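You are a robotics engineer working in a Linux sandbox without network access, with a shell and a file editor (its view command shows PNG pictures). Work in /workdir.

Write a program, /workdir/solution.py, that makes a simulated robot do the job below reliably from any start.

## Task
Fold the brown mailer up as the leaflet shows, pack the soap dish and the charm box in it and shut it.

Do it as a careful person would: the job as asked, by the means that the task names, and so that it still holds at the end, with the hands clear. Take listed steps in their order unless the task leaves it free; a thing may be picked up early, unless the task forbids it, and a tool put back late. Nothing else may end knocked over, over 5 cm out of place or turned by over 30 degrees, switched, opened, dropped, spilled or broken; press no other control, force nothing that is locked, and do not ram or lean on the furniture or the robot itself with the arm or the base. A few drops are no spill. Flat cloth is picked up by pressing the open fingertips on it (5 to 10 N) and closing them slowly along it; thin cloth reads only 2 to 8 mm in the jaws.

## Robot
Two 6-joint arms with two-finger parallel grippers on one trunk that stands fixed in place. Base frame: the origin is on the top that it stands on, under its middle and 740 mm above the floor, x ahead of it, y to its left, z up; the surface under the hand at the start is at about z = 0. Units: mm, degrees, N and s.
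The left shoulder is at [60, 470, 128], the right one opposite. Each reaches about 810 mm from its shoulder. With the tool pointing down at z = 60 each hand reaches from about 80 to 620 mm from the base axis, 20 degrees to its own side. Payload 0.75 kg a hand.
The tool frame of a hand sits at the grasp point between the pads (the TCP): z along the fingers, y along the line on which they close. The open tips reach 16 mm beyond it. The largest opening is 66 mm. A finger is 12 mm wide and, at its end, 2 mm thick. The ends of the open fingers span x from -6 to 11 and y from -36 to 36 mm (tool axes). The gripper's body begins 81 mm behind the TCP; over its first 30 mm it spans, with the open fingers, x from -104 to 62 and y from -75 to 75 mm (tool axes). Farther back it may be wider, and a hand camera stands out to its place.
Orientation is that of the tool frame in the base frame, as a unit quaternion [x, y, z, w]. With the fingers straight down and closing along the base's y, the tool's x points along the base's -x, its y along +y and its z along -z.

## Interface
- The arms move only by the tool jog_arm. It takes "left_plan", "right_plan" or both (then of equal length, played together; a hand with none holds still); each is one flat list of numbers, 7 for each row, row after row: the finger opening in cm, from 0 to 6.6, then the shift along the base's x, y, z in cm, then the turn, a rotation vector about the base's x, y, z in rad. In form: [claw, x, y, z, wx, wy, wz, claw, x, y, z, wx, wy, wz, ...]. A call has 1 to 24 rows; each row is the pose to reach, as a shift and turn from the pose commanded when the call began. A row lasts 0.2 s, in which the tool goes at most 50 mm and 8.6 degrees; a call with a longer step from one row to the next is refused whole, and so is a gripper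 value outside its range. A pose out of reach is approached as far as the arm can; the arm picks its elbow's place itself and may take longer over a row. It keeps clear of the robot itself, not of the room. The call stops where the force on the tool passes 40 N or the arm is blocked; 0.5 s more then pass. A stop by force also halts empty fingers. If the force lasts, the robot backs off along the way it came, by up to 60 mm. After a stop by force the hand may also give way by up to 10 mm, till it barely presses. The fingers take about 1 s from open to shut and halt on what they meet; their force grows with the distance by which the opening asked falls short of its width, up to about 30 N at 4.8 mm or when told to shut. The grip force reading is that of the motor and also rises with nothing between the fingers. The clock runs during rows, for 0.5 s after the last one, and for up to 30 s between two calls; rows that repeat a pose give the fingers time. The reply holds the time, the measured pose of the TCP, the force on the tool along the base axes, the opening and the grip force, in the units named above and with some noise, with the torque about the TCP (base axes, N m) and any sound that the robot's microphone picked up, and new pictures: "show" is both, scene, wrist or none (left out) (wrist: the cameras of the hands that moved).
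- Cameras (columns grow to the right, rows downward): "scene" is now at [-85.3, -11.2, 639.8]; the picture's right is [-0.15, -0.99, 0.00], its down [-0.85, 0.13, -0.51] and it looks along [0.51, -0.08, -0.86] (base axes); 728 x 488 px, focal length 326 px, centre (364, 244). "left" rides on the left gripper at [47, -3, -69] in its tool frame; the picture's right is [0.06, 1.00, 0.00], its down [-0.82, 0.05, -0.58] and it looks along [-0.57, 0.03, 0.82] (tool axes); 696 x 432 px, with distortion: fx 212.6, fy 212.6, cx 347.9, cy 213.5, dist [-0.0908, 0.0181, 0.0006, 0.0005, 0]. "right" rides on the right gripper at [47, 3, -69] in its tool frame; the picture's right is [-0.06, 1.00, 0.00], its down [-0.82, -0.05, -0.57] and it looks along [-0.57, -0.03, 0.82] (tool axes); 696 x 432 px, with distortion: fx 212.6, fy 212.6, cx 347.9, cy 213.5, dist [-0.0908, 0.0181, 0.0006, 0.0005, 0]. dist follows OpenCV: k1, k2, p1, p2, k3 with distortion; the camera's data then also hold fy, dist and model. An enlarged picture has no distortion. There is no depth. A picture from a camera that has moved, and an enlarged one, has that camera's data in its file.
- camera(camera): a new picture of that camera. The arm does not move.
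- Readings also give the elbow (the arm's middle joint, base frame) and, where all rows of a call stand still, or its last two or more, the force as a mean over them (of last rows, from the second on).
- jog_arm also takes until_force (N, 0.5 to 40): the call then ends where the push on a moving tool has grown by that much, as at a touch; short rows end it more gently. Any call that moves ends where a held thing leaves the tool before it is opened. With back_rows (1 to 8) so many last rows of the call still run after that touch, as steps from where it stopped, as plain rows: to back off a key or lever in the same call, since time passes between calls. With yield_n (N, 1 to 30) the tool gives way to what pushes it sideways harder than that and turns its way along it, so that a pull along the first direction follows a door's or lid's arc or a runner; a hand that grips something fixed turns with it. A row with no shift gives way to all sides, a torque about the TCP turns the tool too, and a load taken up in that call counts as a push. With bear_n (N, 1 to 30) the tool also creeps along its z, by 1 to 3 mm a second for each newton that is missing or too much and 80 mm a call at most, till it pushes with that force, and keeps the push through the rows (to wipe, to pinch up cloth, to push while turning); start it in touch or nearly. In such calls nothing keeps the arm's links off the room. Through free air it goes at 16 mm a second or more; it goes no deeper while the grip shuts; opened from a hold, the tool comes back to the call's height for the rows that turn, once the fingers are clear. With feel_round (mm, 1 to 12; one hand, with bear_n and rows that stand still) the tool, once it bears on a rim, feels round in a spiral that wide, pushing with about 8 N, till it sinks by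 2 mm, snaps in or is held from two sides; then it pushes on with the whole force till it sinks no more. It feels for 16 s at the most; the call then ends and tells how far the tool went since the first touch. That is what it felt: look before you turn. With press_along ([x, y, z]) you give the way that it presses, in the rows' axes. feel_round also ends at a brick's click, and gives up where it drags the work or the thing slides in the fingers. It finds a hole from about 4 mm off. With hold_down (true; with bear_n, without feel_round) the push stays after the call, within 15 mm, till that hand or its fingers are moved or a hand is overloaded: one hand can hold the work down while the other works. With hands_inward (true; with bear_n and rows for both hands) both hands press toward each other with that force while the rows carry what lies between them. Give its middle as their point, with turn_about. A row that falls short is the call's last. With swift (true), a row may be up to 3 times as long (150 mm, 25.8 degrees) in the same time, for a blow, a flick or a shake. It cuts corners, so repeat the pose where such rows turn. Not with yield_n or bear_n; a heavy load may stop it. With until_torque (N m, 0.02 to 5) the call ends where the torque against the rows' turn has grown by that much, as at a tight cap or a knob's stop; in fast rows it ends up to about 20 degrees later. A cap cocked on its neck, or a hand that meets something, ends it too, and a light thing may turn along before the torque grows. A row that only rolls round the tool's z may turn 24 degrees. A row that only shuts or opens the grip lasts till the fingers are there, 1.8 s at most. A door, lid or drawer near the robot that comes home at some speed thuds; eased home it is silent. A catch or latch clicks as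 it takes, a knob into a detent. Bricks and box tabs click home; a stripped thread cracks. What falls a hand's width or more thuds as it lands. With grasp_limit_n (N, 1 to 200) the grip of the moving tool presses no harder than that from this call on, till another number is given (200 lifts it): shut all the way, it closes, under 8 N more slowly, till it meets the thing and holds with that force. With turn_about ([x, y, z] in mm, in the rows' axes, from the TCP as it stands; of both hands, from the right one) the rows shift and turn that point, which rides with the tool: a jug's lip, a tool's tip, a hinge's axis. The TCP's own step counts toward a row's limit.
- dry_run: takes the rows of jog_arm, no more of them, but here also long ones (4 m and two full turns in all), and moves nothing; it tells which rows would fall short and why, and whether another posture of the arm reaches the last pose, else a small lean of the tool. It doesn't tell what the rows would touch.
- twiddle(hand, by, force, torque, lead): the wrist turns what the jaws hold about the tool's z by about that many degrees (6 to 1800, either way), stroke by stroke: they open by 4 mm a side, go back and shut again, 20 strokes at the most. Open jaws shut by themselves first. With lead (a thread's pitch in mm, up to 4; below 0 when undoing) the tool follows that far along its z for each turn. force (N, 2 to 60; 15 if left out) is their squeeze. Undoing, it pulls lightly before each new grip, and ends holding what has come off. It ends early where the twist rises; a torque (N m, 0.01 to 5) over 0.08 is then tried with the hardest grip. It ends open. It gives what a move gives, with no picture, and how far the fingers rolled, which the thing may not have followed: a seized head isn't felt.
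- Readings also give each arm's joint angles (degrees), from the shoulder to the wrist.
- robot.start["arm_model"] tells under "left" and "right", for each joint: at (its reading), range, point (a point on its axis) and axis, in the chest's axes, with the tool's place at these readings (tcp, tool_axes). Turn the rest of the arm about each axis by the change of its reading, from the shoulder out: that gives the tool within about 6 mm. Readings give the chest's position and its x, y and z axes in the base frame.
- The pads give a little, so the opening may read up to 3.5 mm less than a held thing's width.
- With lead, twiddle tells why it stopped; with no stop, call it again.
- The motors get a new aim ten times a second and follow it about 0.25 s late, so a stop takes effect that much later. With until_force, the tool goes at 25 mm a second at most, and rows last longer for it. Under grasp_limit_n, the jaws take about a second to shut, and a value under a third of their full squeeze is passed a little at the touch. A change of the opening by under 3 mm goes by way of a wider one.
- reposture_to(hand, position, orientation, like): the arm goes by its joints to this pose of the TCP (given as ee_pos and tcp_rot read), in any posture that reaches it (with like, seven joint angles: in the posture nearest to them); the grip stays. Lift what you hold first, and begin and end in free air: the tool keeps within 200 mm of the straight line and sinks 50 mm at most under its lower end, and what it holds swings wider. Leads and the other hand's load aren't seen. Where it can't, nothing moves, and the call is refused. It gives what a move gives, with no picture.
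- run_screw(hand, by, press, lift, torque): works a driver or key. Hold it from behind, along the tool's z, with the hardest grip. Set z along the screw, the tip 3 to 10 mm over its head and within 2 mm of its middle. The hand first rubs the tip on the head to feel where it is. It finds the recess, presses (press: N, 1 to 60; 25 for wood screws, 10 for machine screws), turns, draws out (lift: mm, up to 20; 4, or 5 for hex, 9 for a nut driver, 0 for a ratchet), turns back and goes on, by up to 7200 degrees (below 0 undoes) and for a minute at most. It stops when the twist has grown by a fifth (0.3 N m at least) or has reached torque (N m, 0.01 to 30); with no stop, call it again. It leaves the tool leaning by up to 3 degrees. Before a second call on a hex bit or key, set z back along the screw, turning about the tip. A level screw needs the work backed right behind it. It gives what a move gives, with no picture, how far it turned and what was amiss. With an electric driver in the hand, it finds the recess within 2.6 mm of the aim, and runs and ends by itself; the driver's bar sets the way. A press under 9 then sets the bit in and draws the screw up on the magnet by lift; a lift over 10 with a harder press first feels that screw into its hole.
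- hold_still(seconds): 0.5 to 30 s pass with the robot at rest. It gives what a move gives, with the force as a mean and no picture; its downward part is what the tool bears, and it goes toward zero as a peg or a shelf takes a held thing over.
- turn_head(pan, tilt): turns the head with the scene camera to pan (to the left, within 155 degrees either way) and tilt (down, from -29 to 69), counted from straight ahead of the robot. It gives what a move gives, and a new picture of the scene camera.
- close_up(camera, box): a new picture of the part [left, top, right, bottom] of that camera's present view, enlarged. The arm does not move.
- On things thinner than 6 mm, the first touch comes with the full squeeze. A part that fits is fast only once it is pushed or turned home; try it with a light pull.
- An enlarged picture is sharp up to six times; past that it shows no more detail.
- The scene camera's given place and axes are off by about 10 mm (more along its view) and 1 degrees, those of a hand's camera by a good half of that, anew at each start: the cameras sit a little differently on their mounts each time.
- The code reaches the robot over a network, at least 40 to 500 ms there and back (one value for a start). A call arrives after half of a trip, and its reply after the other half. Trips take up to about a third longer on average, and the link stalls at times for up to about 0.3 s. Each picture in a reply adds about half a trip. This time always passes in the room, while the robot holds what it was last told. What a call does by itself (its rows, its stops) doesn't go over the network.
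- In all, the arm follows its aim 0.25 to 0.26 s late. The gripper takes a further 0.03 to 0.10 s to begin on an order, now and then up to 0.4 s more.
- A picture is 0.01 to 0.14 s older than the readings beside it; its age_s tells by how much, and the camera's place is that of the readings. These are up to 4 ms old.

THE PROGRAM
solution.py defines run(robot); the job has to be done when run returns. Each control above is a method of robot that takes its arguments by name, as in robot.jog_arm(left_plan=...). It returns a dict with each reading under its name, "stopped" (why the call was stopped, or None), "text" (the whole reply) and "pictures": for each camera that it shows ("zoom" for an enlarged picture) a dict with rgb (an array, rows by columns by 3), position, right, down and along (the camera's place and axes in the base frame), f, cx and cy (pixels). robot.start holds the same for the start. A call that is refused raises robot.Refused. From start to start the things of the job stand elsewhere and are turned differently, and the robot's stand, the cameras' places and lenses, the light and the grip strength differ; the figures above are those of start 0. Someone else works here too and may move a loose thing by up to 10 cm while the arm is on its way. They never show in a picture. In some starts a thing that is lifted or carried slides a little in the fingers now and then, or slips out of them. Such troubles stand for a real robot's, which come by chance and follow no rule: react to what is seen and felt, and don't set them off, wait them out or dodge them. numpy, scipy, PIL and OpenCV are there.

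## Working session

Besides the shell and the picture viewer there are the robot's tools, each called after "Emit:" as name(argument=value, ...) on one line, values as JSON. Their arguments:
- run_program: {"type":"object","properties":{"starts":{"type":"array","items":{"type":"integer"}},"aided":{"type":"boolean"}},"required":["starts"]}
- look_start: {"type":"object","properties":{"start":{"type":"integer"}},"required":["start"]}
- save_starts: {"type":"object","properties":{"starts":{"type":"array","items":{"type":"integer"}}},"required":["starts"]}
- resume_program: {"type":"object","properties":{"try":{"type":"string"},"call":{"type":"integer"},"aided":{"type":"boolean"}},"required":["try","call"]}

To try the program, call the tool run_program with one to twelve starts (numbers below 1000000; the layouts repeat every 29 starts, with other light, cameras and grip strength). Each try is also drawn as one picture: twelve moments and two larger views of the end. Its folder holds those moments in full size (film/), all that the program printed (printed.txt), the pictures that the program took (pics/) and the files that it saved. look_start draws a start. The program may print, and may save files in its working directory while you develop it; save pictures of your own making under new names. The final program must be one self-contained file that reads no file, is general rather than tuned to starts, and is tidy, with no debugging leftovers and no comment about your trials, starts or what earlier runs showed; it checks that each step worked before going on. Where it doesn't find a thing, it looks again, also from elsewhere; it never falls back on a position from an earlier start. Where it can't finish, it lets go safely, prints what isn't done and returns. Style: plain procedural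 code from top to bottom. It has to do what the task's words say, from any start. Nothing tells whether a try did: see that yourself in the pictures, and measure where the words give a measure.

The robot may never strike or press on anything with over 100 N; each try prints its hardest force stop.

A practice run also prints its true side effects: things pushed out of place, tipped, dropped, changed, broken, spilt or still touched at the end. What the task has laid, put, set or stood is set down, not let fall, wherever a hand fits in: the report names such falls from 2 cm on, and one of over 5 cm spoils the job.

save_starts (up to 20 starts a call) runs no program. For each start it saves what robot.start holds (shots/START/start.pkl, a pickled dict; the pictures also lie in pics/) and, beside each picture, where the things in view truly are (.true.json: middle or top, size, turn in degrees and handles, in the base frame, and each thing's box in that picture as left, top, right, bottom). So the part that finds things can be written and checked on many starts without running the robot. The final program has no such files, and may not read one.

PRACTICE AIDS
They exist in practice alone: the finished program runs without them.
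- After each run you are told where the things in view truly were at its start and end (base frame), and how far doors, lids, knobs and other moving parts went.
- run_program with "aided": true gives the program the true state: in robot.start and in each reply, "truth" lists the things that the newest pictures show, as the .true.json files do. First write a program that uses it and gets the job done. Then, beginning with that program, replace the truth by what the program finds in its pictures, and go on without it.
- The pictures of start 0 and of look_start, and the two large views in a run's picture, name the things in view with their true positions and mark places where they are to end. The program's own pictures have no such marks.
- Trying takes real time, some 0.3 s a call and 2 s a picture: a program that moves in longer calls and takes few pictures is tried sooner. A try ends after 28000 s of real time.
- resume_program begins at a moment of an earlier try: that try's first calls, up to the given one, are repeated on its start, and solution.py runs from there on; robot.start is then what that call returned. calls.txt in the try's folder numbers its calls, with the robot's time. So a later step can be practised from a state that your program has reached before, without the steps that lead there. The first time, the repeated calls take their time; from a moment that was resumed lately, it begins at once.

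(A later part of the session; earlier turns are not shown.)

Emit:
run_program(starts=[1,3,7,9,10,15,19,23,25,27], aided=true)

```text
start 1: the program ran to its end; ended at 296 s after 149 calls; force stops 3, the hardest at 40 N; side effects: none; picture: runs/079_start1/film.png
truly, at the start (base frame, mm): brown mailer middle [202.0, 26.0, 2.0], turned 93.0 degrees; soap dish middle [235.0, 400.0, 9.0], turned 36.0 degrees; brown mailer inside top [198.0, 26.0, 3.0], turned 93.0 degrees; charm box middle [27.0, -192.0, 9.0], turned -15.0 degrees; brown mailer front wall middle [287.0, 31.0, 2.0], turned to 0.0 degrees (shut 90.0, open 0.0); brown mailer left front ear middle [293.0, -79.0, 2.0], turned to -0.0 degrees (shut 90.0, open 0.0); brown mailer left outer wall middle [209.0, -92.0, 2.0], turned to -0.0 degrees (shut 90.0, open 0.0); brown mailer right front ear middle [280.0, 140.0, 2.0], turned to -0.0 degrees (shut 90.0, open 0.0); brown mailer left wall top middle [210.0, -125.0, 2.0], turned to 0.0 degrees (shut 90.0, open 0.0); brown mailer left inner wall middle [212.0, -157.0, 2.0], turned to 0.0 degrees (shut 90.0, open 0.0); brown mailer right outer wall middle [195.0, 144.0, 2.0], turned to -0.0 degrees (shut 90.0, open 0.0); brown mailer left back ear middle [124.0, -89.0, 2.0], turned to 0.0 degrees (shut 90.0, open 0.0); brown mailer back wall middle [116.0, 21.0, 2.0], turned to -0.0 degrees (shut 90.0, open 0.0); brown mailer right wall top middle [193.0, 176.0, 2.0], turned to 0.0 degrees (shut 90.0, open 0.0); brown mailer right inner wall middle [191.0, 209.0, 2.0], turned to 0.0 degrees (shut 90.0, open 0.0); brown mailer right back ear middle [111.0, 131.0, 2.0], turned to 0.0 degrees (shut 90.0, open 0.0)
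truly, at the end (base frame, mm): brown mailer middle [279.0, 23.0, 2.0], turned 90.0 degrees; soap dish middle [235.0, 400.0, 9.0], turned 36.0 degrees; brown mailer inside top [275.0, 23.0, 3.0], turned 90.0 degrees; charm box middle [27.0, -192.0, 9.0], turned -15.0 degrees; brown mailer right front ear middle [345.0, 132.0, 28.0], turned to -13.6 degrees (shut 90.0, open 0.0); brown mailer right inner wall middle [278.0, 206.0, 2.0], turned to -0.0 degrees (shut 90.0, open 0.0); brown mailer left front ear middle [344.0, -86.0, 29.0], turned to -9.5 degrees (shut 90.0, open 0.0); brown mailer right lid wing middle [203.0, 121.0, 115.0], turned to -1.4 degrees (shut 90.0, open 0.0); brown mailer right wall top middle [278.0, 174.0, 2.0], turned to 0.6 degrees (shut 90.0, open 0.0); brown mailer left inner wall middle [279.0, -160.0, 2.0], turned to 0.1 degrees (shut 90.0, open 0.0); brown mailer right outer wall middle [278.0, 141.0, 2.0], turned to 0.0 degrees (shut 90.0, open 0.0); brown mailer left wall top middle [279.0, -128.0, 2.0], turned to 0.5 degrees (shut 90.0, open 0.0); brown mailer left lid wing middle [205.0, -76.0, 115.0], turned to 1.3 degrees (shut 90.0, open 0.0); brown mailer left outer wall middle [279.0, -95.0, 2.0], turned to 0.0 degrees (shut 90.0, open 0.0); brown mailer right back ear middle [213.0, 133.0, 28.0], turned to -6.5 degrees (shut 90.0, open 0.0); brown mailer left back ear middle [214.0, -87.0, 28.0], turned to -6.5 degrees (shut 90.0, open 0.0)
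truly, parts that move: brown mailer front wall turns from 90 (shut) to 0 (open) degrees: 0 at the start, -2.3 to 148.8 on the way, 80.6 at the end; brown mailer left front ear turns from 90 (shut) to 0 (open) degrees: -0 at the start, -28.4 to -0 on the way, -9.5 at the end; brown mailer left outer wall turns from 90 (shut) to 0 (open) degrees: -0 at the start, -0 to 14.8 on the way, 0 at the end; brown mailer right front ear turns from 90 (shut) to 0 (open) degrees: -0 at the start, -28.4 to 0.1 on the way, -13.6 at the end; brown mailer left wall top turns from 90 (shut) to 0 (open) degrees: 0 at the start, 0 to 0.6 on the way, 0.5 at the end; brown mailer left inner wall turns from 90 (shut) to 0 (open) degrees: 0 at the start, 0 to 0.1 on the way, 0.1 at the end; brown mailer right outer wall turns from 90 (shut) to 0 (open) degrees: -0 at the start, -0.1 to 0.4 on the way, 0 at the end; brown mailer left back ear turns from 90 (shut) to 0 (open) degrees: 0 at the start, -18.1 to 13.2 on the way, -6.5 at the end
The job is not done: the back wall could not be folded.

start 3: the program ran to its end; ended at 609 s after 298 calls; force stops 0; side effects: none; picture: runs/079_start3/film.png
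truly, at the start (base frame, mm): brown mailer middle [214.0, -6.0, 2.0], turned 54.0 degrees; soap dish middle [199.0, 308.0, 9.0], turned 30.0 degrees; brown mailer inside top [211.0, -3.0, 3.0], turned 54.0 degrees; charm box middle [139.0, -269.0, 9.0], turned -176.0 degrees; brown mailer right inner wall middle [321.0, 143.0, 2.0], turned to 0.0 degrees (shut 90.0, open 0.0); brown mailer right wall top middle [302.0, 117.0, 2.0], turned to 0.0 degrees (shut 90.0, open 0.0); brown mailer right outer wall middle [283.0, 90.0, 2.0], turned to -0.0 degrees (shut 90.0, open 0.0); brown mailer right front ear middle [347.0, 35.0, 2.0], turned to -0.0 degrees (shut 90.0, open 0.0); brown mailer front wall middle [284.0, -55.0, 2.0], turned to 0.0 degrees (shut 90.0, open 0.0); brown mailer left front ear middle [220.0, -144.0, 2.0], turned to -0.0 degrees (shut 90.0, open 0.0); brown mailer right back ear middle [209.0, 133.0, 2.0], turned to 0.0 degrees (shut 90.0, open 0.0); brown mailer left outer wall middle [146.0, -102.0, 2.0], turned to -0.0 degrees (shut 90.0, open 0.0); brown mailer left wall top middle [127.0, -128.0, 2.0], turned to 0.0 degrees (shut 90.0, open 0.0); brown mailer right lid wing middle [132.0, 174.0, 2.0], turned to 0.0 degrees (shut 90.0, open 0.0); brown mailer back wall middle [144.0, 44.0, 2.0], turned to -0.0 degrees (shut 90.0, open 0.0); brown mailer left inner wall middle [108.0, -155.0, 2.0], turned to 0.0 degrees (shut 90.0, open 0.0)
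truly, at the end (base frame, mm): brown mailer middle [281.0, 0.0, 2.0], turned 101.0 degrees; soap dish middle [199.0, 308.0, 9.0], turned 30.0 degrees; brown mailer inside top [277.0, -1.0, 3.0], turned 101.0 degrees; charm box middle [251.0, -346.0, 9.0], turned 164.0 degrees; brown mailer left lid wing middle [245.0, -108.0, 116.0], turned to 1.3 degrees (shut 90.0, open 0.0); brown mailer left inner wall middle [316.0, -180.0, 2.0], turned to -0.0 degrees (shut 90.0, open 0.0); brown mailer left front ear middle [360.0, -97.0, 30.0], turned to -2.8 degrees (shut 90.0, open 0.0); brown mailer left wall top middle [310.0, -148.0, 2.0], turned to 0.7 degrees (shut 90.0, open 0.0); brown mailer left back ear middle [239.0, -119.0, 29.0], turned to -13.1 degrees (shut 90.0, open 0.0); brown mailer left outer wall middle [304.0, -116.0, 2.0], turned to 0.0 degrees (shut 90.0, open 0.0); brown mailer tuck flap middle [243.0, -7.0, 192.0], turned to 27.2 degrees (shut 90.0, open 0.0); brown mailer lid middle [226.0, -11.0, 115.0], turned to 9.1 degrees (shut 90.0, open 0.0); brown mailer right front ear middle [315.0, 119.0, 30.0], turned to 2.0 degrees (shut 90.0, open 0.0); brown mailer front wall middle [337.0, 11.0, 31.0], turned to 88.7 degrees (shut 90.0, open 0.0); brown mailer back wall middle [223.0, -11.0, 31.0], turned to 85.5 degrees (shut 90.0, open 0.0); brown mailer right wall top middle [252.0, 148.0, 2.0], turned to 0.7 degrees (shut 90.0, open 0.0)
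truly, parts that move: brown mailer right inner wall turns from 90 (shut) to 0 (open) degrees: 0 at the start, 0 to 0 on the way, -0 at the end; brown mailer right wall top turns from 90 (shut) to 0 (open) degrees: 0 at the start, 0 to 0.8 on the way, 0.7 at the end; brown mailer right outer wall turns from 90 (shut) to 0 (open) degrees: -0 at the start, -0.1 to 0.4 on the way, 0 at the end; brown mailer right front ear turns from 90 (shut) to 0 (open) degrees: -0 at the start, -29 to 10.9 on the way, 2 at the end; brown mailer front wall turns from 90 (shut) to 0 (open) degrees: 0 at the start, -1.5 to 148.9 on the way, 88.7 at the end; brown mailer left front ear turns from 90 (shut) to 0 (open) degrees: -0 at the start, -29 to 6.4 on the way, -2.8 at the end; brown mailer right back ear turns from 90 (shut) to 0 (open) degrees: 0 at the start, -27.8 to 0.4 on the way, -13.1 at the end; brown mailer left outer wall turns from 90 (shut) to 0 (open) degrees: -0 at the start, -0.1 to 8.1 on the way, 0 at the end
The job is not done: the back wall could not be folded.

start 7: the program ran to its end; ended at 450 s after 227 calls; force stops 0; side effects: none; picture: runs/079_start7/film.png
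truly, at the start (base frame, mm): brown mailer middle [118.0, -41.0, 2.0], turned 92.0 degrees; soap dish middle [221.0, 286.0, 9.0], turned -80.0 degrees; brown mailer inside top [114.0, -41.0, 3.0], turned 92.0 degrees; charm box middle [30.0, -337.0, 9.0], turned -8.0 degrees; brown mailer right front ear middle [199.0, 71.0, 2.0], turned to -0.0 degrees (shut 90.0, open 0.0); brown mailer front wall middle [204.0, -39.0, 2.0], turned to 0.0 degrees (shut 90.0, open 0.0); brown mailer left front ear middle [206.0, -149.0, 2.0], turned to -0.0 degrees (shut 90.0, open 0.0); brown mailer right outer wall middle [115.0, 77.0, 2.0], turned to -0.0 degrees (shut 90.0, open 0.0); brown mailer right wall top middle [114.0, 109.0, 2.0], turned to 0.0 degrees (shut 90.0, open 0.0); brown mailer right inner wall middle [113.0, 142.0, 2.0], turned to 0.0 degrees (shut 90.0, open 0.0); brown mailer left inner wall middle [124.0, -224.0, 2.0], turned to 0.0 degrees (shut 90.0, open 0.0); brown mailer left outer wall middle [122.0, -159.0, 2.0], turned to -0.0 degrees (shut 90.0, open 0.0); brown mailer left wall top middle [123.0, -192.0, 2.0], turned to 0.0 degrees (shut 90.0, open 0.0); brown mailer right back ear middle [30.0, 66.0, 2.0], turned to 0.0 degrees (shut 90.0, open 0.0); brown mailer back wall middle [32.0, -44.0, 2.0], turned to -0.0 degrees (shut 90.0, open 0.0); brown mailer left back ear middle [37.0, -154.0, 2.0], turned to 0.0 degrees (shut 90.0, open 0.0)
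truly, at the end (base frame, mm): brown mailer middle [271.0, -121.0, 2.0], turned 89.0 degrees; soap dish middle [221.0, 286.0, 9.0], turned -80.0 degrees; brown mailer inside top [267.0, -121.0, 3.0], turned 89.0 degrees; charm box middle [30.0, -337.0, 9.0], turned -8.0 degrees; brown mailer right lid wing middle [216.0, -22.0, 116.0], turned to 11.1 degrees (shut 90.0, open 0.0); brown mailer left lid wing middle [208.0, -218.0, 116.0], turned to -1.0 degrees (shut 90.0, open 0.0); brown mailer left inner wall middle [268.0, -304.0, 2.0], turned to 0.0 degrees (shut 90.0, open 0.0); brown mailer left front ear middle [335.0, -231.0, 29.0], turned to -14.5 degrees (shut 90.0, open 0.0); brown mailer right inner wall middle [275.0, 62.0, 2.0], turned to 0.1 degrees (shut 90.0, open 0.0); brown mailer left wall top middle [268.0, -272.0, 2.0], turned to 0.5 degrees (shut 90.0, open 0.0); brown mailer right front ear middle [339.0, -13.0, 29.0], turned to -13.5 degrees (shut 90.0, open 0.0); brown mailer right wall top middle [274.0, 30.0, 2.0], turned to 0.7 degrees (shut 90.0, open 0.0); brown mailer left outer wall middle [269.0, -239.0, 2.0], turned to 0.3 degrees (shut 90.0, open 0.0); brown mailer left back ear middle [206.0, -229.0, 29.0], turned to -12.5 degrees (shut 90.0, open 0.0); brown mailer right outer wall middle [274.0, -3.0, 2.0], turned to 0.2 degrees (shut 90.0, open 0.0); brown mailer right back ear middle [210.0, -10.0, 29.0], turned to -12.5 degrees (shut 90.0, open 0.0)
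truly, parts that move: brown mailer right front ear turns from 90 (shut) to 0 (open) degrees: -0 at the start, -31.3 to -0 on the way, -13.5 at the end; brown mailer front wall turns from 90 (shut) to 0 (open) degrees: 0 at the start, 0 to 149.4 on the way, 83.8 at the end; brown mailer left front ear turns from 90 (shut) to 0 (open) degrees: -0 at the start, -31.3 to 0.1 on the way, -14.5 at the end; brown mailer right outer wall turns from 90 (shut) to 0 (open) degrees: -0 at the start, -0.7 to 5.4 on the way, 0.2 at the end; brown mailer right wall top turns from 90 (shut) to 0 (open) degrees: 0 at the start, 0 to 0.9 on the way, 0.7 at the end; brown mailer right inner wall turns from 90 (shut) to 0 (open) degrees: 0 at the start, 0 to 0.1 on the way, 0.1 at the end; brown mailer left inner wall turns from 90 (shut) to 0 (open) degrees: 0 at the start, 0 to 0 on the way, 0 at the end; brown mailer left outer wall turns from 90 (shut) to 0 (open) degrees: -0 at the start, -0.7 to 0.8 on the way, 0.3 at the end
The job is not done: the back wall could not be folded.

start 9: the program ran to its end; ended at 304 s after 143 calls; force stops 3, the hardest at 50 N; side effects: none; picture: runs/079_start9/film.png
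truly, at the start (base frame, mm): brown mailer middle [181.0, -19.0, 2.0], turned 80.0 degrees; soap dish middle [117.0, 319.0, 9.0], turned -145.0 degrees; brown mailer inside top [177.0, -18.0, 3.0], turned 80.0 degrees; charm box middle [290.0, -229.0, 9.0], turned 122.0 degrees; brown mailer left front ear middle [245.0, -142.0, 2.0], turned to -0.0 degrees (shut 90.0, open 0.0); brown mailer front wall middle [265.0, -34.0, 2.0], turned to 0.0 degrees (shut 90.0, open 0.0); brown mailer right front ear middle [283.0, 74.0, 2.0], turned to -0.0 degrees (shut 90.0, open 0.0); brown mailer right inner wall middle [213.0, 161.0, 2.0], turned to 0.0 degrees (shut 90.0, open 0.0); brown mailer right wall top middle [207.0, 130.0, 2.0], turned to 0.0 degrees (shut 90.0, open 0.0); brown mailer right outer wall middle [201.0, 97.0, 2.0], turned to -0.0 degrees (shut 90.0, open 0.0); brown mailer left outer wall middle [160.0, -135.0, 2.0], turned to -0.0 degrees (shut 90.0, open 0.0); brown mailer left wall top middle [155.0, -168.0, 2.0], turned to 0.0 degrees (shut 90.0, open 0.0); brown mailer left inner wall middle [149.0, -199.0, 2.0], turned to 0.0 degrees (shut 90.0, open 0.0); brown mailer right back ear middle [117.0, 104.0, 2.0], turned to 0.0 degrees (shut 90.0, open 0.0); brown mailer left back ear middle [78.0, -112.0, 2.0], turned to 0.0 degrees (shut 90.0, open 0.0); brown mailer back wall middle [96.0, -4.0, 2.0], turned to -0.0 degrees (shut 90.0, open 0.0)
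truly, at the end (base frame, mm): brown mailer middle [271.0, 30.0, 2.0], turned 88.0 degrees; soap dish middle [117.0, 319.0, 9.0], turned -145.0 degrees; brown mailer inside top [267.0, 30.0, 3.0], turned 88.0 degrees; charm box middle [246.0, -345.0, 9.0], turned 109.0 degrees; brown mailer right front ear middle [341.0, 136.0, 29.0], turned to -15.9 degrees (shut 90.0, open 0.0); brown mailer right inner wall middle [278.0, 213.0, 2.0], turned to -0.0 degrees (shut 90.0, open 0.0); brown mailer right lid wing middle [197.0, 132.0, 114.0], turned to -1.4 degrees (shut 90.0, open 0.0); brown mailer right wall top middle [277.0, 181.0, 2.0], turned to 0.6 degrees (shut 90.0, open 0.0); brown mailer left front ear middle [331.0, -82.0, 29.0], turned to -13.3 degrees (shut 90.0, open 0.0); brown mailer right outer wall middle [276.0, 148.0, 2.0], turned to 0.0 degrees (shut 90.0, open 0.0); brown mailer left inner wall middle [264.0, -153.0, 2.0], turned to 0.2 degrees (shut 90.0, open 0.0); brown mailer right back ear middle [209.0, 142.0, 28.0], turned to -9.7 degrees (shut 90.0, open 0.0); brown mailer left wall top middle [265.0, -121.0, 2.0], turned to -0.0 degrees (shut 90.0, open 0.0); brown mailer left lid wing middle [190.0, -66.0, 114.0], turned to 1.3 degrees (shut 90.0, open 0.0); brown mailer left outer wall middle [266.0, -88.0, 2.0], turned to 0.0 degrees (shut 90.0, open 0.0); brown mailer front wall middle [330.0, 28.0, 31.0], turned to 85.0 degrees (shut 90.0, open 0.0)
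truly, parts that move: brown mailer left front ear turns from 90 (shut) to 0 (open) degrees: -0 at the start, -32.7 to -0 on the way, -13.3 at the end; brown mailer front wall turns from 90 (shut) to 0 (open) degrees: 0 at the start, 0 to 149.7 on the way, 85 at the end; brown mailer right front ear turns from 90 (shut) to 0 (open) degrees: -0 at the start, -32.7 to -0 on the way, -15.9 at the end; brown mailer right inner wall turns from 90 (shut) to 0 (open) degrees: 0 at the start, 0 to 0 on the way, -0 at the end; brown mailer right wall top turns from 90 (shut) to 0 (open) degrees: 0 at the start, 0 to 0.7 on the way, 0.6 at the end; brown mailer right outer wall turns from 90 (shut) to 0 (open) degrees: -0 at the start, -0.1 to 0.3 on the way, 0 at the end; brown mailer left outer wall turns from 90 (shut) to 0 (open) degrees: -0 at the start, -0 to 7.7 on the way, 0 at the end; brown mailer left wall top turns from 90 (shut) to 0 (open) degrees: 0 at the start, 0 to 0.4 on the way, -0 at the end
The job is not done: the back wall could not be folded.

start 10: the program ran to its end; ended at 366 s after 187 calls; force stops 1, the hardest at 40 N; side effects: none; picture: runs/079_start10/film.png
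truly, at the start (base frame, mm): brown mailer middle [189.0, -24.0, 2.0], turned 78.0 degrees; soap dish middle [64.0, 221.0, 9.0], turned -65.0 degrees; brown mailer inside top [185.0, -24.0, 3.0], turned 78.0 degrees; charm box middle [141.0, -287.0, 9.0], turned -162.0 degrees; brown mailer right front ear middle [294.0, 66.0, 2.0], turned to -0.0 degrees (shut 90.0, open 0.0); brown mailer right wall top middle [219.0, 123.0, 2.0], turned to 0.0 degrees (shut 90.0, open 0.0); brown mailer right outer wall middle [212.0, 91.0, 2.0], turned to -0.0 degrees (shut 90.0, open 0.0); brown mailer right inner wall middle [225.0, 155.0, 2.0], turned to 0.0 degrees (shut 90.0, open 0.0); brown mailer front wall middle [273.0, -41.0, 2.0], turned to 0.0 degrees (shut 90.0, open 0.0); brown mailer right back ear middle [128.0, 100.0, 2.0], turned to 0.0 degrees (shut 90.0, open 0.0); brown mailer left front ear middle [250.0, -149.0, 2.0], turned to -0.0 degrees (shut 90.0, open 0.0); brown mailer back wall middle [104.0, -7.0, 2.0], turned to -0.0 degrees (shut 90.0, open 0.0); brown mailer left inner wall middle [152.0, -204.0, 2.0], turned to 0.0 degrees (shut 90.0, open 0.0); brown mailer left wall top middle [159.0, -172.0, 2.0], turned to 0.0 degrees (shut 90.0, open 0.0); brown mailer left outer wall middle [165.0, -140.0, 2.0], turned to -0.0 degrees (shut 90.0, open 0.0); brown mailer right lid wing middle [41.0, 106.0, 2.0], turned to 0.0 degrees (shut 90.0, open 0.0)
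truly, at the end (base frame, mm): brown mailer middle [234.0, -7.0, 2.0], turned 78.0 degrees; soap dish middle [266.0, 344.0, 9.0], turned -8.0 degrees; charm box middle [251.0, -353.0, 9.0], turned 175.0 degrees; brown mailer right wall top middle [265.0, 140.0, 2.0], turned to 0.2 degrees (shut 90.0, open 0.0); brown mailer right inner wall middle [272.0, 172.0, 2.0], turned to 0.1 degrees (shut 90.0, open 0.0); brown mailer right front ear middle [318.0, 87.0, 29.0], turned to -10.9 degrees (shut 90.0, open 0.0); brown mailer right outer wall middle [258.0, 108.0, 2.0], turned to -0.0 degrees (shut 90.0, open 0.0); brown mailer right back ear middle [190.0, 113.0, 28.0], turned to -12.5 degrees (shut 90.0, open 0.0); brown mailer right lid wing middle [173.0, 106.0, 113.0], turned to -2.6 degrees (shut 90.0, open 0.0); brown mailer left front ear middle [269.0, -127.0, 30.0], turned to -2.1 degrees (shut 90.0, open 0.0); brown mailer front wall middle [291.0, -19.0, 31.0], turned to 87.0 degrees (shut 90.0, open 0.0); brown mailer back wall middle [173.0, 6.0, 30.0], turned to 77.3 degrees (shut 90.0, open 0.0); brown mailer left outer wall middle [210.0, -123.0, 2.0], turned to 0.0 degrees (shut 90.0, open 0.0); brown mailer lid middle [154.0, 9.0, 113.0], turned to -0.2 degrees (shut 90.0, open 0.0); brown mailer left wall top middle [203.0, -155.0, 2.0], turned to 0.4 degrees (shut 90.0, open 0.0); brown mailer left inner wall middle [197.0, -187.0, 2.0], turned to -0.1 degrees (shut 90.0, open 0.0)
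truly, parts that move: brown mailer right front ear turns from 90 (shut) to 0 (open) degrees: -0 at the start, -24.9 to -0 on the way, -10.9 at the end; brown mailer right wall top turns from 90 (shut) to 0 (open) degrees: 0 at the start, -0.3 to 0.5 on the way, 0.2 at the end; brown mailer right outer wall turns from 90 (shut) to 0 (open) degrees: -0 at the start, -0.1 to 0.7 on the way, -0 at the end; brown mailer right inner wall turns from 90 (shut) to 0 (open) degrees: 0 at the start, 0 to 0.4 on the way, 0.1 at the end; brown mailer front wall turns from 90 (shut) to 0 (open) degrees: 0 at the start, 0 to 147.2 on the way, 87 at the end; brown mailer right back ear turns from 90 (shut) to 0 (open) degrees: 0 at the start, -27.5 to 0.7 on the way, -12.5 at the end; brown mailer left front ear turns from 90 (shut) to 0 (open) degrees: -0 at the start, -24.9 to 3.5 on the way, -2.1 at the end; brown mailer back wall turns from 90 (shut) to 0 (open) degrees: -0 at the start, -0.1 to 147.6 on the way, 77.3 at the end
The job is not done: a hand was stopped.

start 15: the program ran to its end; ended at 272 s after 139 calls; force stops 0; side effects: none; picture: runs/079_start15/film.png
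truly, at the start (base frame, mm): brown mailer middle [171.0, 98.0, 2.0], turned 108.0 degrees; soap dish middle [226.0, 423.0, 9.0], turned -32.0 degrees; brown mailer inside top [167.0, 97.0, 3.0], turned 108.0 degrees; charm box middle [127.0, -322.0, 9.0], turned 50.0 degrees; brown mailer right front ear middle [217.0, 229.0, 2.0], turned to -0.0 degrees (shut 90.0, open 0.0); purple t-shirt middle [201.0, -716.0, 22.0], its own corners (two of the hem, then the upper outer ends) [[227.0, -731.0, 2.0], [184.0, -683.0, 36.0], [187.0, -635.0, 33.0], [237.0, -816.0, 6.0]], the middle of its top edge [98.0, -653.0, 4.0], 25% lying open; brown mailer front wall middle [252.0, 125.0, 2.0], turned to 0.0 degrees (shut 90.0, open 0.0); brown mailer right outer wall middle [134.0, 210.0, 2.0], turned to -0.0 degrees (shut 90.0, open 0.0); brown mailer right wall top middle [123.0, 241.0, 2.0], turned to 0.0 degrees (shut 90.0, open 0.0); brown mailer right inner wall middle [113.0, 272.0, 2.0], turned to 0.0 degrees (shut 90.0, open 0.0); brown mailer left front ear middle [286.0, 20.0, 2.0], turned to -0.0 degrees (shut 90.0, open 0.0); brown mailer right back ear middle [56.0, 175.0, 2.0], turned to 0.0 degrees (shut 90.0, open 0.0); brown mailer back wall middle [89.0, 71.0, 2.0], turned to -0.0 degrees (shut 90.0, open 0.0)
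truly, at the end (base frame, mm): brown mailer middle [303.0, -4.0, 2.0], turned 93.0 degrees; soap dish middle [226.0, 423.0, 9.0], turned -32.0 degrees; brown mailer inside top [299.0, -4.0, 3.0], turned 93.0 degrees; charm box middle [127.0, -322.0, 9.0], turned 50.0 degrees; brown mailer left inner wall middle [314.0, -186.0, 2.0], turned to -0.0 degrees (shut 90.0, open 0.0); brown mailer left front ear middle [372.0, -109.0, 29.0], turned to -10.3 degrees (shut 90.0, open 0.0); brown mailer right front ear middle [358.0, 109.0, 29.0], turned to -10.3 degrees (shut 90.0, open 0.0); brown mailer left wall top middle [312.0, -154.0, 2.0], turned to 0.3 degrees (shut 90.0, open 0.0); brown mailer right inner wall middle [292.0, 179.0, 2.0], turned to -0.1 degrees (shut 90.0, open 0.0); brown mailer right wall top middle [294.0, 147.0, 2.0], turned to 0.1 degrees (shut 90.0, open 0.0); brown mailer left outer wall middle [310.0, -121.0, 2.0], turned to 0.1 degrees (shut 90.0, open 0.0); brown mailer right outer wall middle [296.0, 114.0, 2.0], turned to -0.0 degrees (shut 90.0, open 0.0); brown mailer left back ear middle [225.0, -118.0, 2.0], turned to 0.4 degrees (shut 90.0, open 0.0); brown mailer right back ear middle [212.0, 101.0, 2.0], turned to 0.4 degrees (shut 90.0, open 0.0); brown mailer front wall middle [361.0, 0.0, 31.0], turned to 87.3 degrees (shut 90.0, open 0.0); brown mailer left lid wing middle [138.0, -112.0, 2.0], turned to 0.2 degrees (shut 90.0, open 0.0)
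truly, parts that move: brown mailer right front ear turns from 90 (shut) to 0 (open) degrees: -0 at the start, -24 to 0.1 on the way, -10.3 at the end; brown mailer front wall turns from 90 (shut) to 0 (open) degrees: 0 at the start, -0.3 to 146.8 on the way, 87.3 at the end; brown mailer right outer wall turns from 90 (shut) to 0 (open) degrees: -0 at the start, -0.1 to 0.4 on the way, -0 at the end; brown mailer right wall top turns from 90 (shut) to 0 (open) degrees: 0 at the start, 0 to 0.7 on the way, 0.1 at the end; brown mailer right inner wall turns from 90 (shut) to 0 (open) degrees: 0 at the start, -0.1 to 0 on the way, -0.1 at the end; brown mailer left front ear turns from 90 (shut) to 0 (open) degrees: -0 at the start, -24 to -0 on the way, -10.3 at the end; brown mailer right back ear turns from 90 (shut) to 0 (open) degrees: 0 at the start, 0 to 0.5 on the way, 0.4 at the end; brown mailer back wall turns from 90 (shut) to 0 (open) degrees: -0 at the start, -0.1 to -0 on the way, 0 at the end
The job is not done: the front wall could not be folded.

start 19: the program ran to its end; ended at 580 s after 283 calls; force stops 1, the hardest at 40 N; side effects: none; picture: runs/079_start19/film.png
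truly, at the start (base frame, mm): brown mailer middle [227.0, -28.0, 2.0], turned 72.0 degrees; soap dish middle [124.0, 200.0, 9.0], turned -4.0 degrees; brown mailer inside top [223.0, -27.0, 3.0], turned 72.0 degrees; charm box middle [77.0, -281.0, 9.0], turned -82.0 degrees; brown mailer right front ear middle [341.0, 51.0, 2.0], turned to -0.0 degrees (shut 90.0, open 0.0); brown mailer right wall top middle [273.0, 116.0, 2.0], turned to 0.0 degrees (shut 90.0, open 0.0); brown mailer right inner wall middle [283.0, 146.0, 2.0], turned to 0.0 degrees (shut 90.0, open 0.0); brown mailer right outer wall middle [263.0, 84.0, 2.0], turned to -0.0 degrees (shut 90.0, open 0.0); brown mailer right back ear middle [180.0, 102.0, 2.0], turned to 0.0 degrees (shut 90.0, open 0.0); brown mailer front wall middle [309.0, -54.0, 2.0], turned to 0.0 degrees (shut 90.0, open 0.0); brown mailer left front ear middle [275.0, -159.0, 2.0], turned to -0.0 degrees (shut 90.0, open 0.0); brown mailer back wall middle [145.0, -2.0, 2.0], turned to -0.0 degrees (shut 90.0, open 0.0); brown mailer right lid wing middle [94.0, 118.0, 2.0], turned to 0.0 degrees (shut 90.0, open 0.0); brown mailer left inner wall middle [172.0, -203.0, 2.0], turned to 0.0 degrees (shut 90.0, open 0.0); brown mailer left wall top middle [181.0, -172.0, 2.0], turned to 0.0 degrees (shut 90.0, open 0.0); brown mailer left outer wall middle [191.0, -141.0, 2.0], turned to -0.0 degrees (shut 90.0, open 0.0)
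truly, at the end (base frame, mm): brown mailer middle [242.0, 8.0, 2.0], turned 87.0 degrees; soap dish middle [258.0, 351.0, 9.0], turned 38.0 degrees; brown mailer inside top [238.0, 9.0, 3.0], turned 87.0 degrees; charm box middle [77.0, -281.0, 9.0], turned -82.0 degrees; brown mailer right lid wing middle [171.0, 110.0, 115.0], turned to -1.8 degrees (shut 90.0, open 0.0); brown mailer right inner wall middle [251.0, 191.0, 2.0], turned to 0.3 degrees (shut 90.0, open 0.0); brown mailer right front ear middle [317.0, 115.0, 27.0], turned to -9.1 degrees (shut 90.0, open 0.0); brown mailer left inner wall middle [234.0, -175.0, 2.0], turned to -0.0 degrees (shut 90.0, open 0.0); brown mailer right wall top middle [249.0, 159.0, 2.0], turned to 0.4 degrees (shut 90.0, open 0.0); brown mailer left wall top middle [235.0, -142.0, 2.0], turned to 0.6 degrees (shut 90.0, open 0.0); brown mailer left lid wing middle [163.0, -87.0, 115.0], turned to 1.1 degrees (shut 90.0, open 0.0); brown mailer right outer wall middle [248.0, 126.0, 2.0], turned to -0.0 degrees (shut 90.0, open 0.0); brown mailer left front ear middle [281.0, -78.0, 37.0], turned to 92.1 degrees (shut 90.0, open 0.0); brown mailer right back ear middle [182.0, 121.0, 29.0], turned to -10.7 degrees (shut 90.0, open 0.0); brown mailer left outer wall middle [237.0, -109.0, 2.0], turned to -0.0 degrees (shut 90.0, open 0.0); brown mailer left back ear middle [190.0, -95.0, 32.0], turned to 32.8 degrees (shut 90.0, open 0.0)
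truly, parts that move: brown mailer right front ear turns from 90 (shut) to 0 (open) degrees: -0 at the start, -22.1 to -0 on the way, -9.1 at the end; brown mailer right wall top turns from 90 (shut) to 0 (open) degrees: 0 at the start, -0.3 to 0.5 on the way, 0.4 at the end; brown mailer right inner wall turns from 90 (shut) to 0 (open) degrees: 0 at the start, 0 to 0.4 on the way, 0.3 at the end; brown mailer right outer wall turns from 90 (shut) to 0 (open) degrees: -0 at the start, -0.1 to 1.7 on the way, -0 at the end; brown mailer right back ear turns from 90 (shut) to 0 (open) degrees: 0 at the start, -24.5 to 0.4 on the way, -10.7 at the end; brown mailer front wall turns from 90 (shut) to 0 (open) degrees: 0 at the start, 0 to 146.2 on the way, 70.7 at the end; brown mailer left front ear turns from 90 (shut) to 0 (open) degrees: -0 at the start, -22.1 to 156.3 on the way, 92.1 at the end; brown mailer back wall turns from 90 (shut) to 0 (open) degrees: -0 at the start, -0.1 to 146.7 on the way, 80.7 at the end
The job is not done: the ears could not be folded.

start 23: the program ran to its end; ended at 284 s after 143 calls; force stops 3, the hardest at 47 N; side effects: none; picture: runs/079_start23/film.png
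truly, at the start (base frame, mm): brown mailer middle [154.0, -5.0, 2.0], turned 57.0 degrees; soap dish middle [92.0, 311.0, 9.0], turned -127.0 degrees; brown mailer inside top [151.0, -3.0, 3.0], turned 57.0 degrees; charm box middle [278.0, -180.0, 9.0], turned 166.0 degrees; brown mailer front wall middle [226.0, -51.0, 2.0], turned to 0.0 degrees (shut 90.0, open 0.0); brown mailer right front ear middle [285.0, 41.0, 2.0], turned to -0.0 degrees (shut 90.0, open 0.0); brown mailer left front ear middle [165.0, -143.0, 2.0], turned to -0.0 degrees (shut 90.0, open 0.0); brown mailer right outer wall middle [218.0, 94.0, 2.0], turned to -0.0 degrees (shut 90.0, open 0.0); brown mailer left outer wall middle [90.0, -104.0, 2.0], turned to -0.0 degrees (shut 90.0, open 0.0); brown mailer right inner wall middle [253.0, 149.0, 2.0], turned to 0.0 degrees (shut 90.0, open 0.0); brown mailer right wall top middle [236.0, 122.0, 2.0], turned to 0.0 degrees (shut 90.0, open 0.0); brown mailer left wall top middle [72.0, -132.0, 2.0], turned to 0.0 degrees (shut 90.0, open 0.0); brown mailer left inner wall middle [55.0, -159.0, 2.0], turned to 0.0 degrees (shut 90.0, open 0.0); brown mailer right back ear middle [143.0, 133.0, 2.0], turned to 0.0 degrees (shut 90.0, open 0.0); brown mailer back wall middle [82.0, 42.0, 2.0], turned to -0.0 degrees (shut 90.0, open 0.0); brown mailer left back ear middle [23.0, -51.0, 2.0], turned to 0.0 degrees (shut 90.0, open 0.0)
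truly, at the end (base frame, mm): brown mailer middle [296.0, -29.0, 2.0], turned 93.0 degrees; soap dish middle [92.0, 311.0, 9.0], turned -127.0 degrees; brown mailer inside top [292.0, -30.0, 3.0], turned 93.0 degrees; charm box middle [250.0, -348.0, 9.0], turned 145.0 degrees; brown mailer left front ear middle [363.0, -135.0, 29.0], turned to -1.0 degrees (shut 90.0, open 0.0); brown mailer left lid wing middle [230.0, -132.0, 115.0], turned to 1.3 degrees (shut 90.0, open 0.0); brown mailer left inner wall middle [308.0, -212.0, 2.0], turned to -0.0 degrees (shut 90.0, open 0.0); brown mailer left wall top middle [306.0, -180.0, 2.0], turned to 0.4 degrees (shut 90.0, open 0.0); brown mailer left outer wall middle [304.0, -147.0, 2.0], turned to -0.0 degrees (shut 90.0, open 0.0); brown mailer right front ear middle [349.0, 84.0, 30.0], turned to 1.4 degrees (shut 90.0, open 0.0); brown mailer right inner wall middle [285.0, 153.0, 2.0], turned to -0.0 degrees (shut 90.0, open 0.0); brown mailer left back ear middle [237.0, -143.0, 29.0], turned to -13.0 degrees (shut 90.0, open 0.0); brown mailer right wall top middle [287.0, 121.0, 2.0], turned to 0.5 degrees (shut 90.0, open 0.0); brown mailer right lid wing middle [217.0, 64.0, 115.0], turned to -3.0 degrees (shut 90.0, open 0.0); brown mailer right outer wall middle [289.0, 88.0, 2.0], turned to 0.0 degrees (shut 90.0, open 0.0); brown mailer tuck flap middle [213.0, -35.0, 194.0], turned to 0.2 degrees (shut 90.0, open 0.0)
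truly, parts that move: brown mailer front wall turns from 90 (shut) to 0 (open) degrees: 0 at the start, 0 to 141.3 on the way, 83.5 at the end; brown mailer right front ear turns from 90 (shut) to 0 (open) degrees: -0 at the start, -12 to 2.1 on the way, 1.4 at the end; brown mailer left front ear turns from 90 (shut) to 0 (open) degrees: -0 at the start, -12 to 0.1 on the way, -1 at the end; brown mailer right outer wall turns from 90 (shut) to 0 (open) degrees: -0 at the start, -0.1 to 0.5 on the way, 0 at the end; brown mailer left outer wall turns from 90 (shut) to 0 (open) degrees: -0 at the start, -0 to 2.6 on the way, -0 at the end; brown mailer right inner wall turns from 90 (shut) to 0 (open) degrees: 0 at the start, 0 to 0 on the way, -0 at the end; brown mailer right wall top turns from 90 (shut) to 0 (open) degrees: 0 at the start, 0 to 0.6 on the way, 0.5 at the end; brown mailer left wall top turns from 90 (shut) to 0 (open) degrees: 0 at the start, 0 to 0.4 on the way, 0.4 at the end
The job is not done: the back wall could not be folded.

start 25: the program ran to its end; ended at 372 s after 177 calls; force stops 1, the hardest at 40 N; side effects: none; picture: runs/079_start25/film.png
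truly, at the start (base frame, mm): brown mailer middle [168.0, 59.0, 2.0], turned 103.0 degrees; soap dish middle [276.0, 314.0, 9.0], turned -45.0 degrees; brown mailer inside top [164.0, 58.0, 3.0], turned 103.0 degrees; charm box middle [253.0, -292.0, 9.0], turned 150.0 degrees; brown mailer left front ear middle [275.0, -29.0, 2.0], turned to -0.0 degrees (shut 90.0, open 0.0); brown mailer left inner wall middle [209.0, -119.0, 2.0], turned to 0.0 degrees (shut 90.0, open 0.0); brown mailer left wall top middle [202.0, -88.0, 2.0], turned to 0.0 degrees (shut 90.0, open 0.0); brown mailer left outer wall middle [194.0, -56.0, 2.0], turned to -0.0 degrees (shut 90.0, open 0.0); brown mailer front wall middle [251.0, 78.0, 2.0], turned to 0.0 degrees (shut 90.0, open 0.0); brown mailer left back ear middle [110.0, -67.0, 2.0], turned to 0.0 degrees (shut 90.0, open 0.0); brown mailer right front ear middle [226.0, 185.0, 2.0], turned to -0.0 degrees (shut 90.0, open 0.0); brown mailer back wall middle [84.0, 40.0, 2.0], turned to -0.0 degrees (shut 90.0, open 0.0); brown mailer right inner wall middle [127.0, 238.0, 2.0], turned to 0.0 degrees (shut 90.0, open 0.0); brown mailer right wall top middle [134.0, 206.0, 2.0], turned to 0.0 degrees (shut 90.0, open 0.0); brown mailer left lid wing middle [23.0, -75.0, 2.0], turned to 0.0 degrees (shut 90.0, open 0.0); brown mailer right outer wall middle [141.0, 174.0, 2.0], turned to -0.0 degrees (shut 90.0, open 0.0)
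truly, at the end (base frame, mm): brown mailer middle [279.0, -2.0, 2.0], turned 99.0 degrees; soap dish middle [261.0, 342.0, 9.0], turned -41.0 degrees; brown mailer inside top [275.0, -3.0, 3.0], turned 99.0 degrees; charm box middle [253.0, -292.0, 9.0], turned 150.0 degrees; brown mailer left inner wall middle [308.0, -183.0, 2.0], turned to 0.1 degrees (shut 90.0, open 0.0); brown mailer right front ear middle [320.0, 116.0, 30.0], turned to -6.0 degrees (shut 90.0, open 0.0); brown mailer left front ear middle [360.0, -99.0, 30.0], turned to -19.7 degrees (shut 90.0, open 0.0); brown mailer left lid wing middle [217.0, -112.0, 114.0], turned to 1.2 degrees (shut 90.0, open 0.0); brown mailer left wall top middle [303.0, -151.0, 2.0], turned to 0.2 degrees (shut 90.0, open 0.0); brown mailer left outer wall middle [297.0, -119.0, 2.0], turned to -0.0 degrees (shut 90.0, open 0.0); brown mailer right inner wall middle [250.0, 179.0, 2.0], turned to -0.0 degrees (shut 90.0, open 0.0); brown mailer right wall top middle [255.0, 147.0, 2.0], turned to 0.4 degrees (shut 90.0, open 0.0); brown mailer left back ear middle [231.0, -121.0, 28.0], turned to -8.8 degrees (shut 90.0, open 0.0); brown mailer right outer wall middle [260.0, 115.0, 2.0], turned to 0.0 degrees (shut 90.0, open 0.0); brown mailer right lid wing middle [185.0, 83.0, 114.0], turned to -1.2 degrees (shut 90.0, open 0.0); brown mailer front wall middle [335.0, 7.0, 31.0], turned to 89.7 degrees (shut 90.0, open 0.0)
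truly, parts that move: brown mailer left front ear turns from 90 (shut) to 0 (open) degrees: -0 at the start, -39.7 to -0 on the way, -19.7 at the end; brown mailer left inner wall turns from 90 (shut) to 0 (open) degrees: 0 at the start, 0 to 0.1 on the way, 0.1 at the end; brown mailer left wall top turns from 90 (shut) to 0 (open) degrees: 0 at the start, 0 to 0.5 on the way, 0.2 at the end; brown mailer left outer wall turns from 90 (shut) to 0 (open) degrees: -0 at the start, -0.1 to 8.3 on the way, -0 at the end; brown mailer front wall turns from 90 (shut) to 0 (open) degrees: 0 at the start, 0 to 151.4 on the way, 89.7 at the end; brown mailer left back ear turns from 90 (shut) to 0 (open) degrees: 0 at the start, -21.3 to 6.8 on the way, -8.8 at the end; brown mailer right front ear turns from 90 (shut) to 0 (open) degrees: -0 at the start, -39.7 to 0.1 on the way, -6 at the end; brown mailer back wall turns from 90 (shut) to 0 (open) degrees: -0 at the start, -0.1 to 145.5 on the way, 77.9 at the end
The job is not done: the back wall could not be folded.

start 27: the program ran to its end; ended at 324 s after 170 calls; force stops 2, the hardest at 40 N; side effects: none; picture: runs/079_start27/film.png
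truly, at the start (base frame, mm): brown mailer middle [210.0, -53.0, 2.0], turned 116.0 degrees; soap dish middle [90.0, 328.0, 9.0], turned -17.0 degrees; brown mailer inside top [206.0, -55.0, 3.0], turned 116.0 degrees; charm box middle [195.0, -324.0, 9.0], turned -4.0 degrees; brown mailer front wall middle [287.0, -16.0, 2.0], turned to 0.0 degrees (shut 90.0, open 0.0); brown mailer right front ear middle [237.0, 83.0, 2.0], turned to -0.0 degrees (shut 90.0, open 0.0); brown mailer left front ear middle [334.0, -115.0, 2.0], turned to -0.0 degrees (shut 90.0, open 0.0); brown mailer right outer wall middle [158.0, 53.0, 2.0], turned to -0.0 degrees (shut 90.0, open 0.0); brown mailer left inner wall middle [290.0, -218.0, 2.0], turned to 0.0 degrees (shut 90.0, open 0.0); brown mailer left wall top middle [276.0, -189.0, 2.0], turned to 0.0 degrees (shut 90.0, open 0.0); brown mailer right wall top middle [143.0, 82.0, 2.0], turned to 0.0 degrees (shut 90.0, open 0.0); brown mailer left outer wall middle [262.0, -159.0, 2.0], turned to -0.0 degrees (shut 90.0, open 0.0); brown mailer right inner wall middle [129.0, 111.0, 2.0], turned to 0.0 degrees (shut 90.0, open 0.0); brown mailer left back ear middle [182.0, -189.0, 2.0], turned to 0.0 degrees (shut 90.0, open 0.0); brown mailer back wall middle [132.0, -91.0, 2.0], turned to -0.0 degrees (shut 90.0, open 0.0); brown mailer right back ear middle [85.0, 8.0, 2.0], turned to 0.0 degrees (shut 90.0, open 0.0)
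truly, at the end (base frame, mm): brown mailer middle [272.0, -6.0, 2.0], turned 103.0 degrees; soap dish middle [90.0, 328.0, 9.0], turned -17.0 degrees; brown mailer inside top [268.0, -7.0, 3.0], turned 103.0 degrees; charm box middle [195.0, -324.0, 9.0], turned -4.0 degrees; brown mailer left lid wing middle [223.0, -119.0, 115.0], turned to 1.2 degrees (shut 90.0, open 0.0); brown mailer left inner wall middle [315.0, -184.0, 2.0], turned to 0.1 degrees (shut 90.0, open 0.0); brown mailer right front ear middle [302.0, 114.0, 30.0], turned to 1.0 degrees (shut 90.0, open 0.0); brown mailer left front ear middle [359.0, -98.0, 30.0], turned to -13.5 degrees (shut 90.0, open 0.0); brown mailer left wall top middle [307.0, -153.0, 2.0], turned to 0.6 degrees (shut 90.0, open 0.0); brown mailer left outer wall middle [299.0, -121.0, 2.0], turned to -0.0 degrees (shut 90.0, open 0.0); brown mailer left back ear middle [234.0, -128.0, 29.0], turned to -8.9 degrees (shut 90.0, open 0.0); brown mailer right inner wall middle [230.0, 172.0, 2.0], turned to -0.0 degrees (shut 90.0, open 0.0); brown mailer right wall top middle [237.0, 141.0, 2.0], turned to 0.3 degrees (shut 90.0, open 0.0); brown mailer right outer wall middle [245.0, 109.0, 2.0], turned to 0.0 degrees (shut 90.0, open 0.0); brown mailer right lid wing middle [176.0, 73.0, 115.0], turned to -1.1 degrees (shut 90.0, open 0.0); brown mailer tuck flap middle [186.0, -27.0, 193.0], turned to -8.9 degrees (shut 90.0, open 0.0)
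truly, parts that move: brown mailer front wall turns from 90 (shut) to 0 (open) degrees: 0 at the start, 0 to 148.8 on the way, 88.3 at the end; brown mailer right front ear turns from 90 (shut) to 0 (open) degrees: -0 at the start, -28.6 to 7.6 on the way, 1 at the end; brown mailer left front ear turns from 90 (shut) to 0 (open) degrees: -0 at the start, -28.6 to -0 on the way, -13.5 at the end; brown mailer right outer wall turns from 90 (shut) to 0 (open) degrees: -0 at the start, -0 to 0.2 on the way, 0 at the end; brown mailer left inner wall turns from 90 (shut) to 0 (open) degrees: 0 at the start, 0 to 0.1 on the way, 0.1 at the end; brown mailer left wall top turns from 90 (shut) to 0 (open) degrees: 0 at the start, 0 to 0.6 on the way, 0.6 at the end; brown mailer right wall top turns from 90 (shut) to 0 (open) degrees: 0 at the start, 0 to 0.4 on the way, 0.3 at the end; brown mailer left outer wall turns from 90 (shut) to 0 (open) degrees: -0 at the start, -0.1 to 11.6 on the way, -0 at the end
The job is not done: the back wall could not be folded.
```

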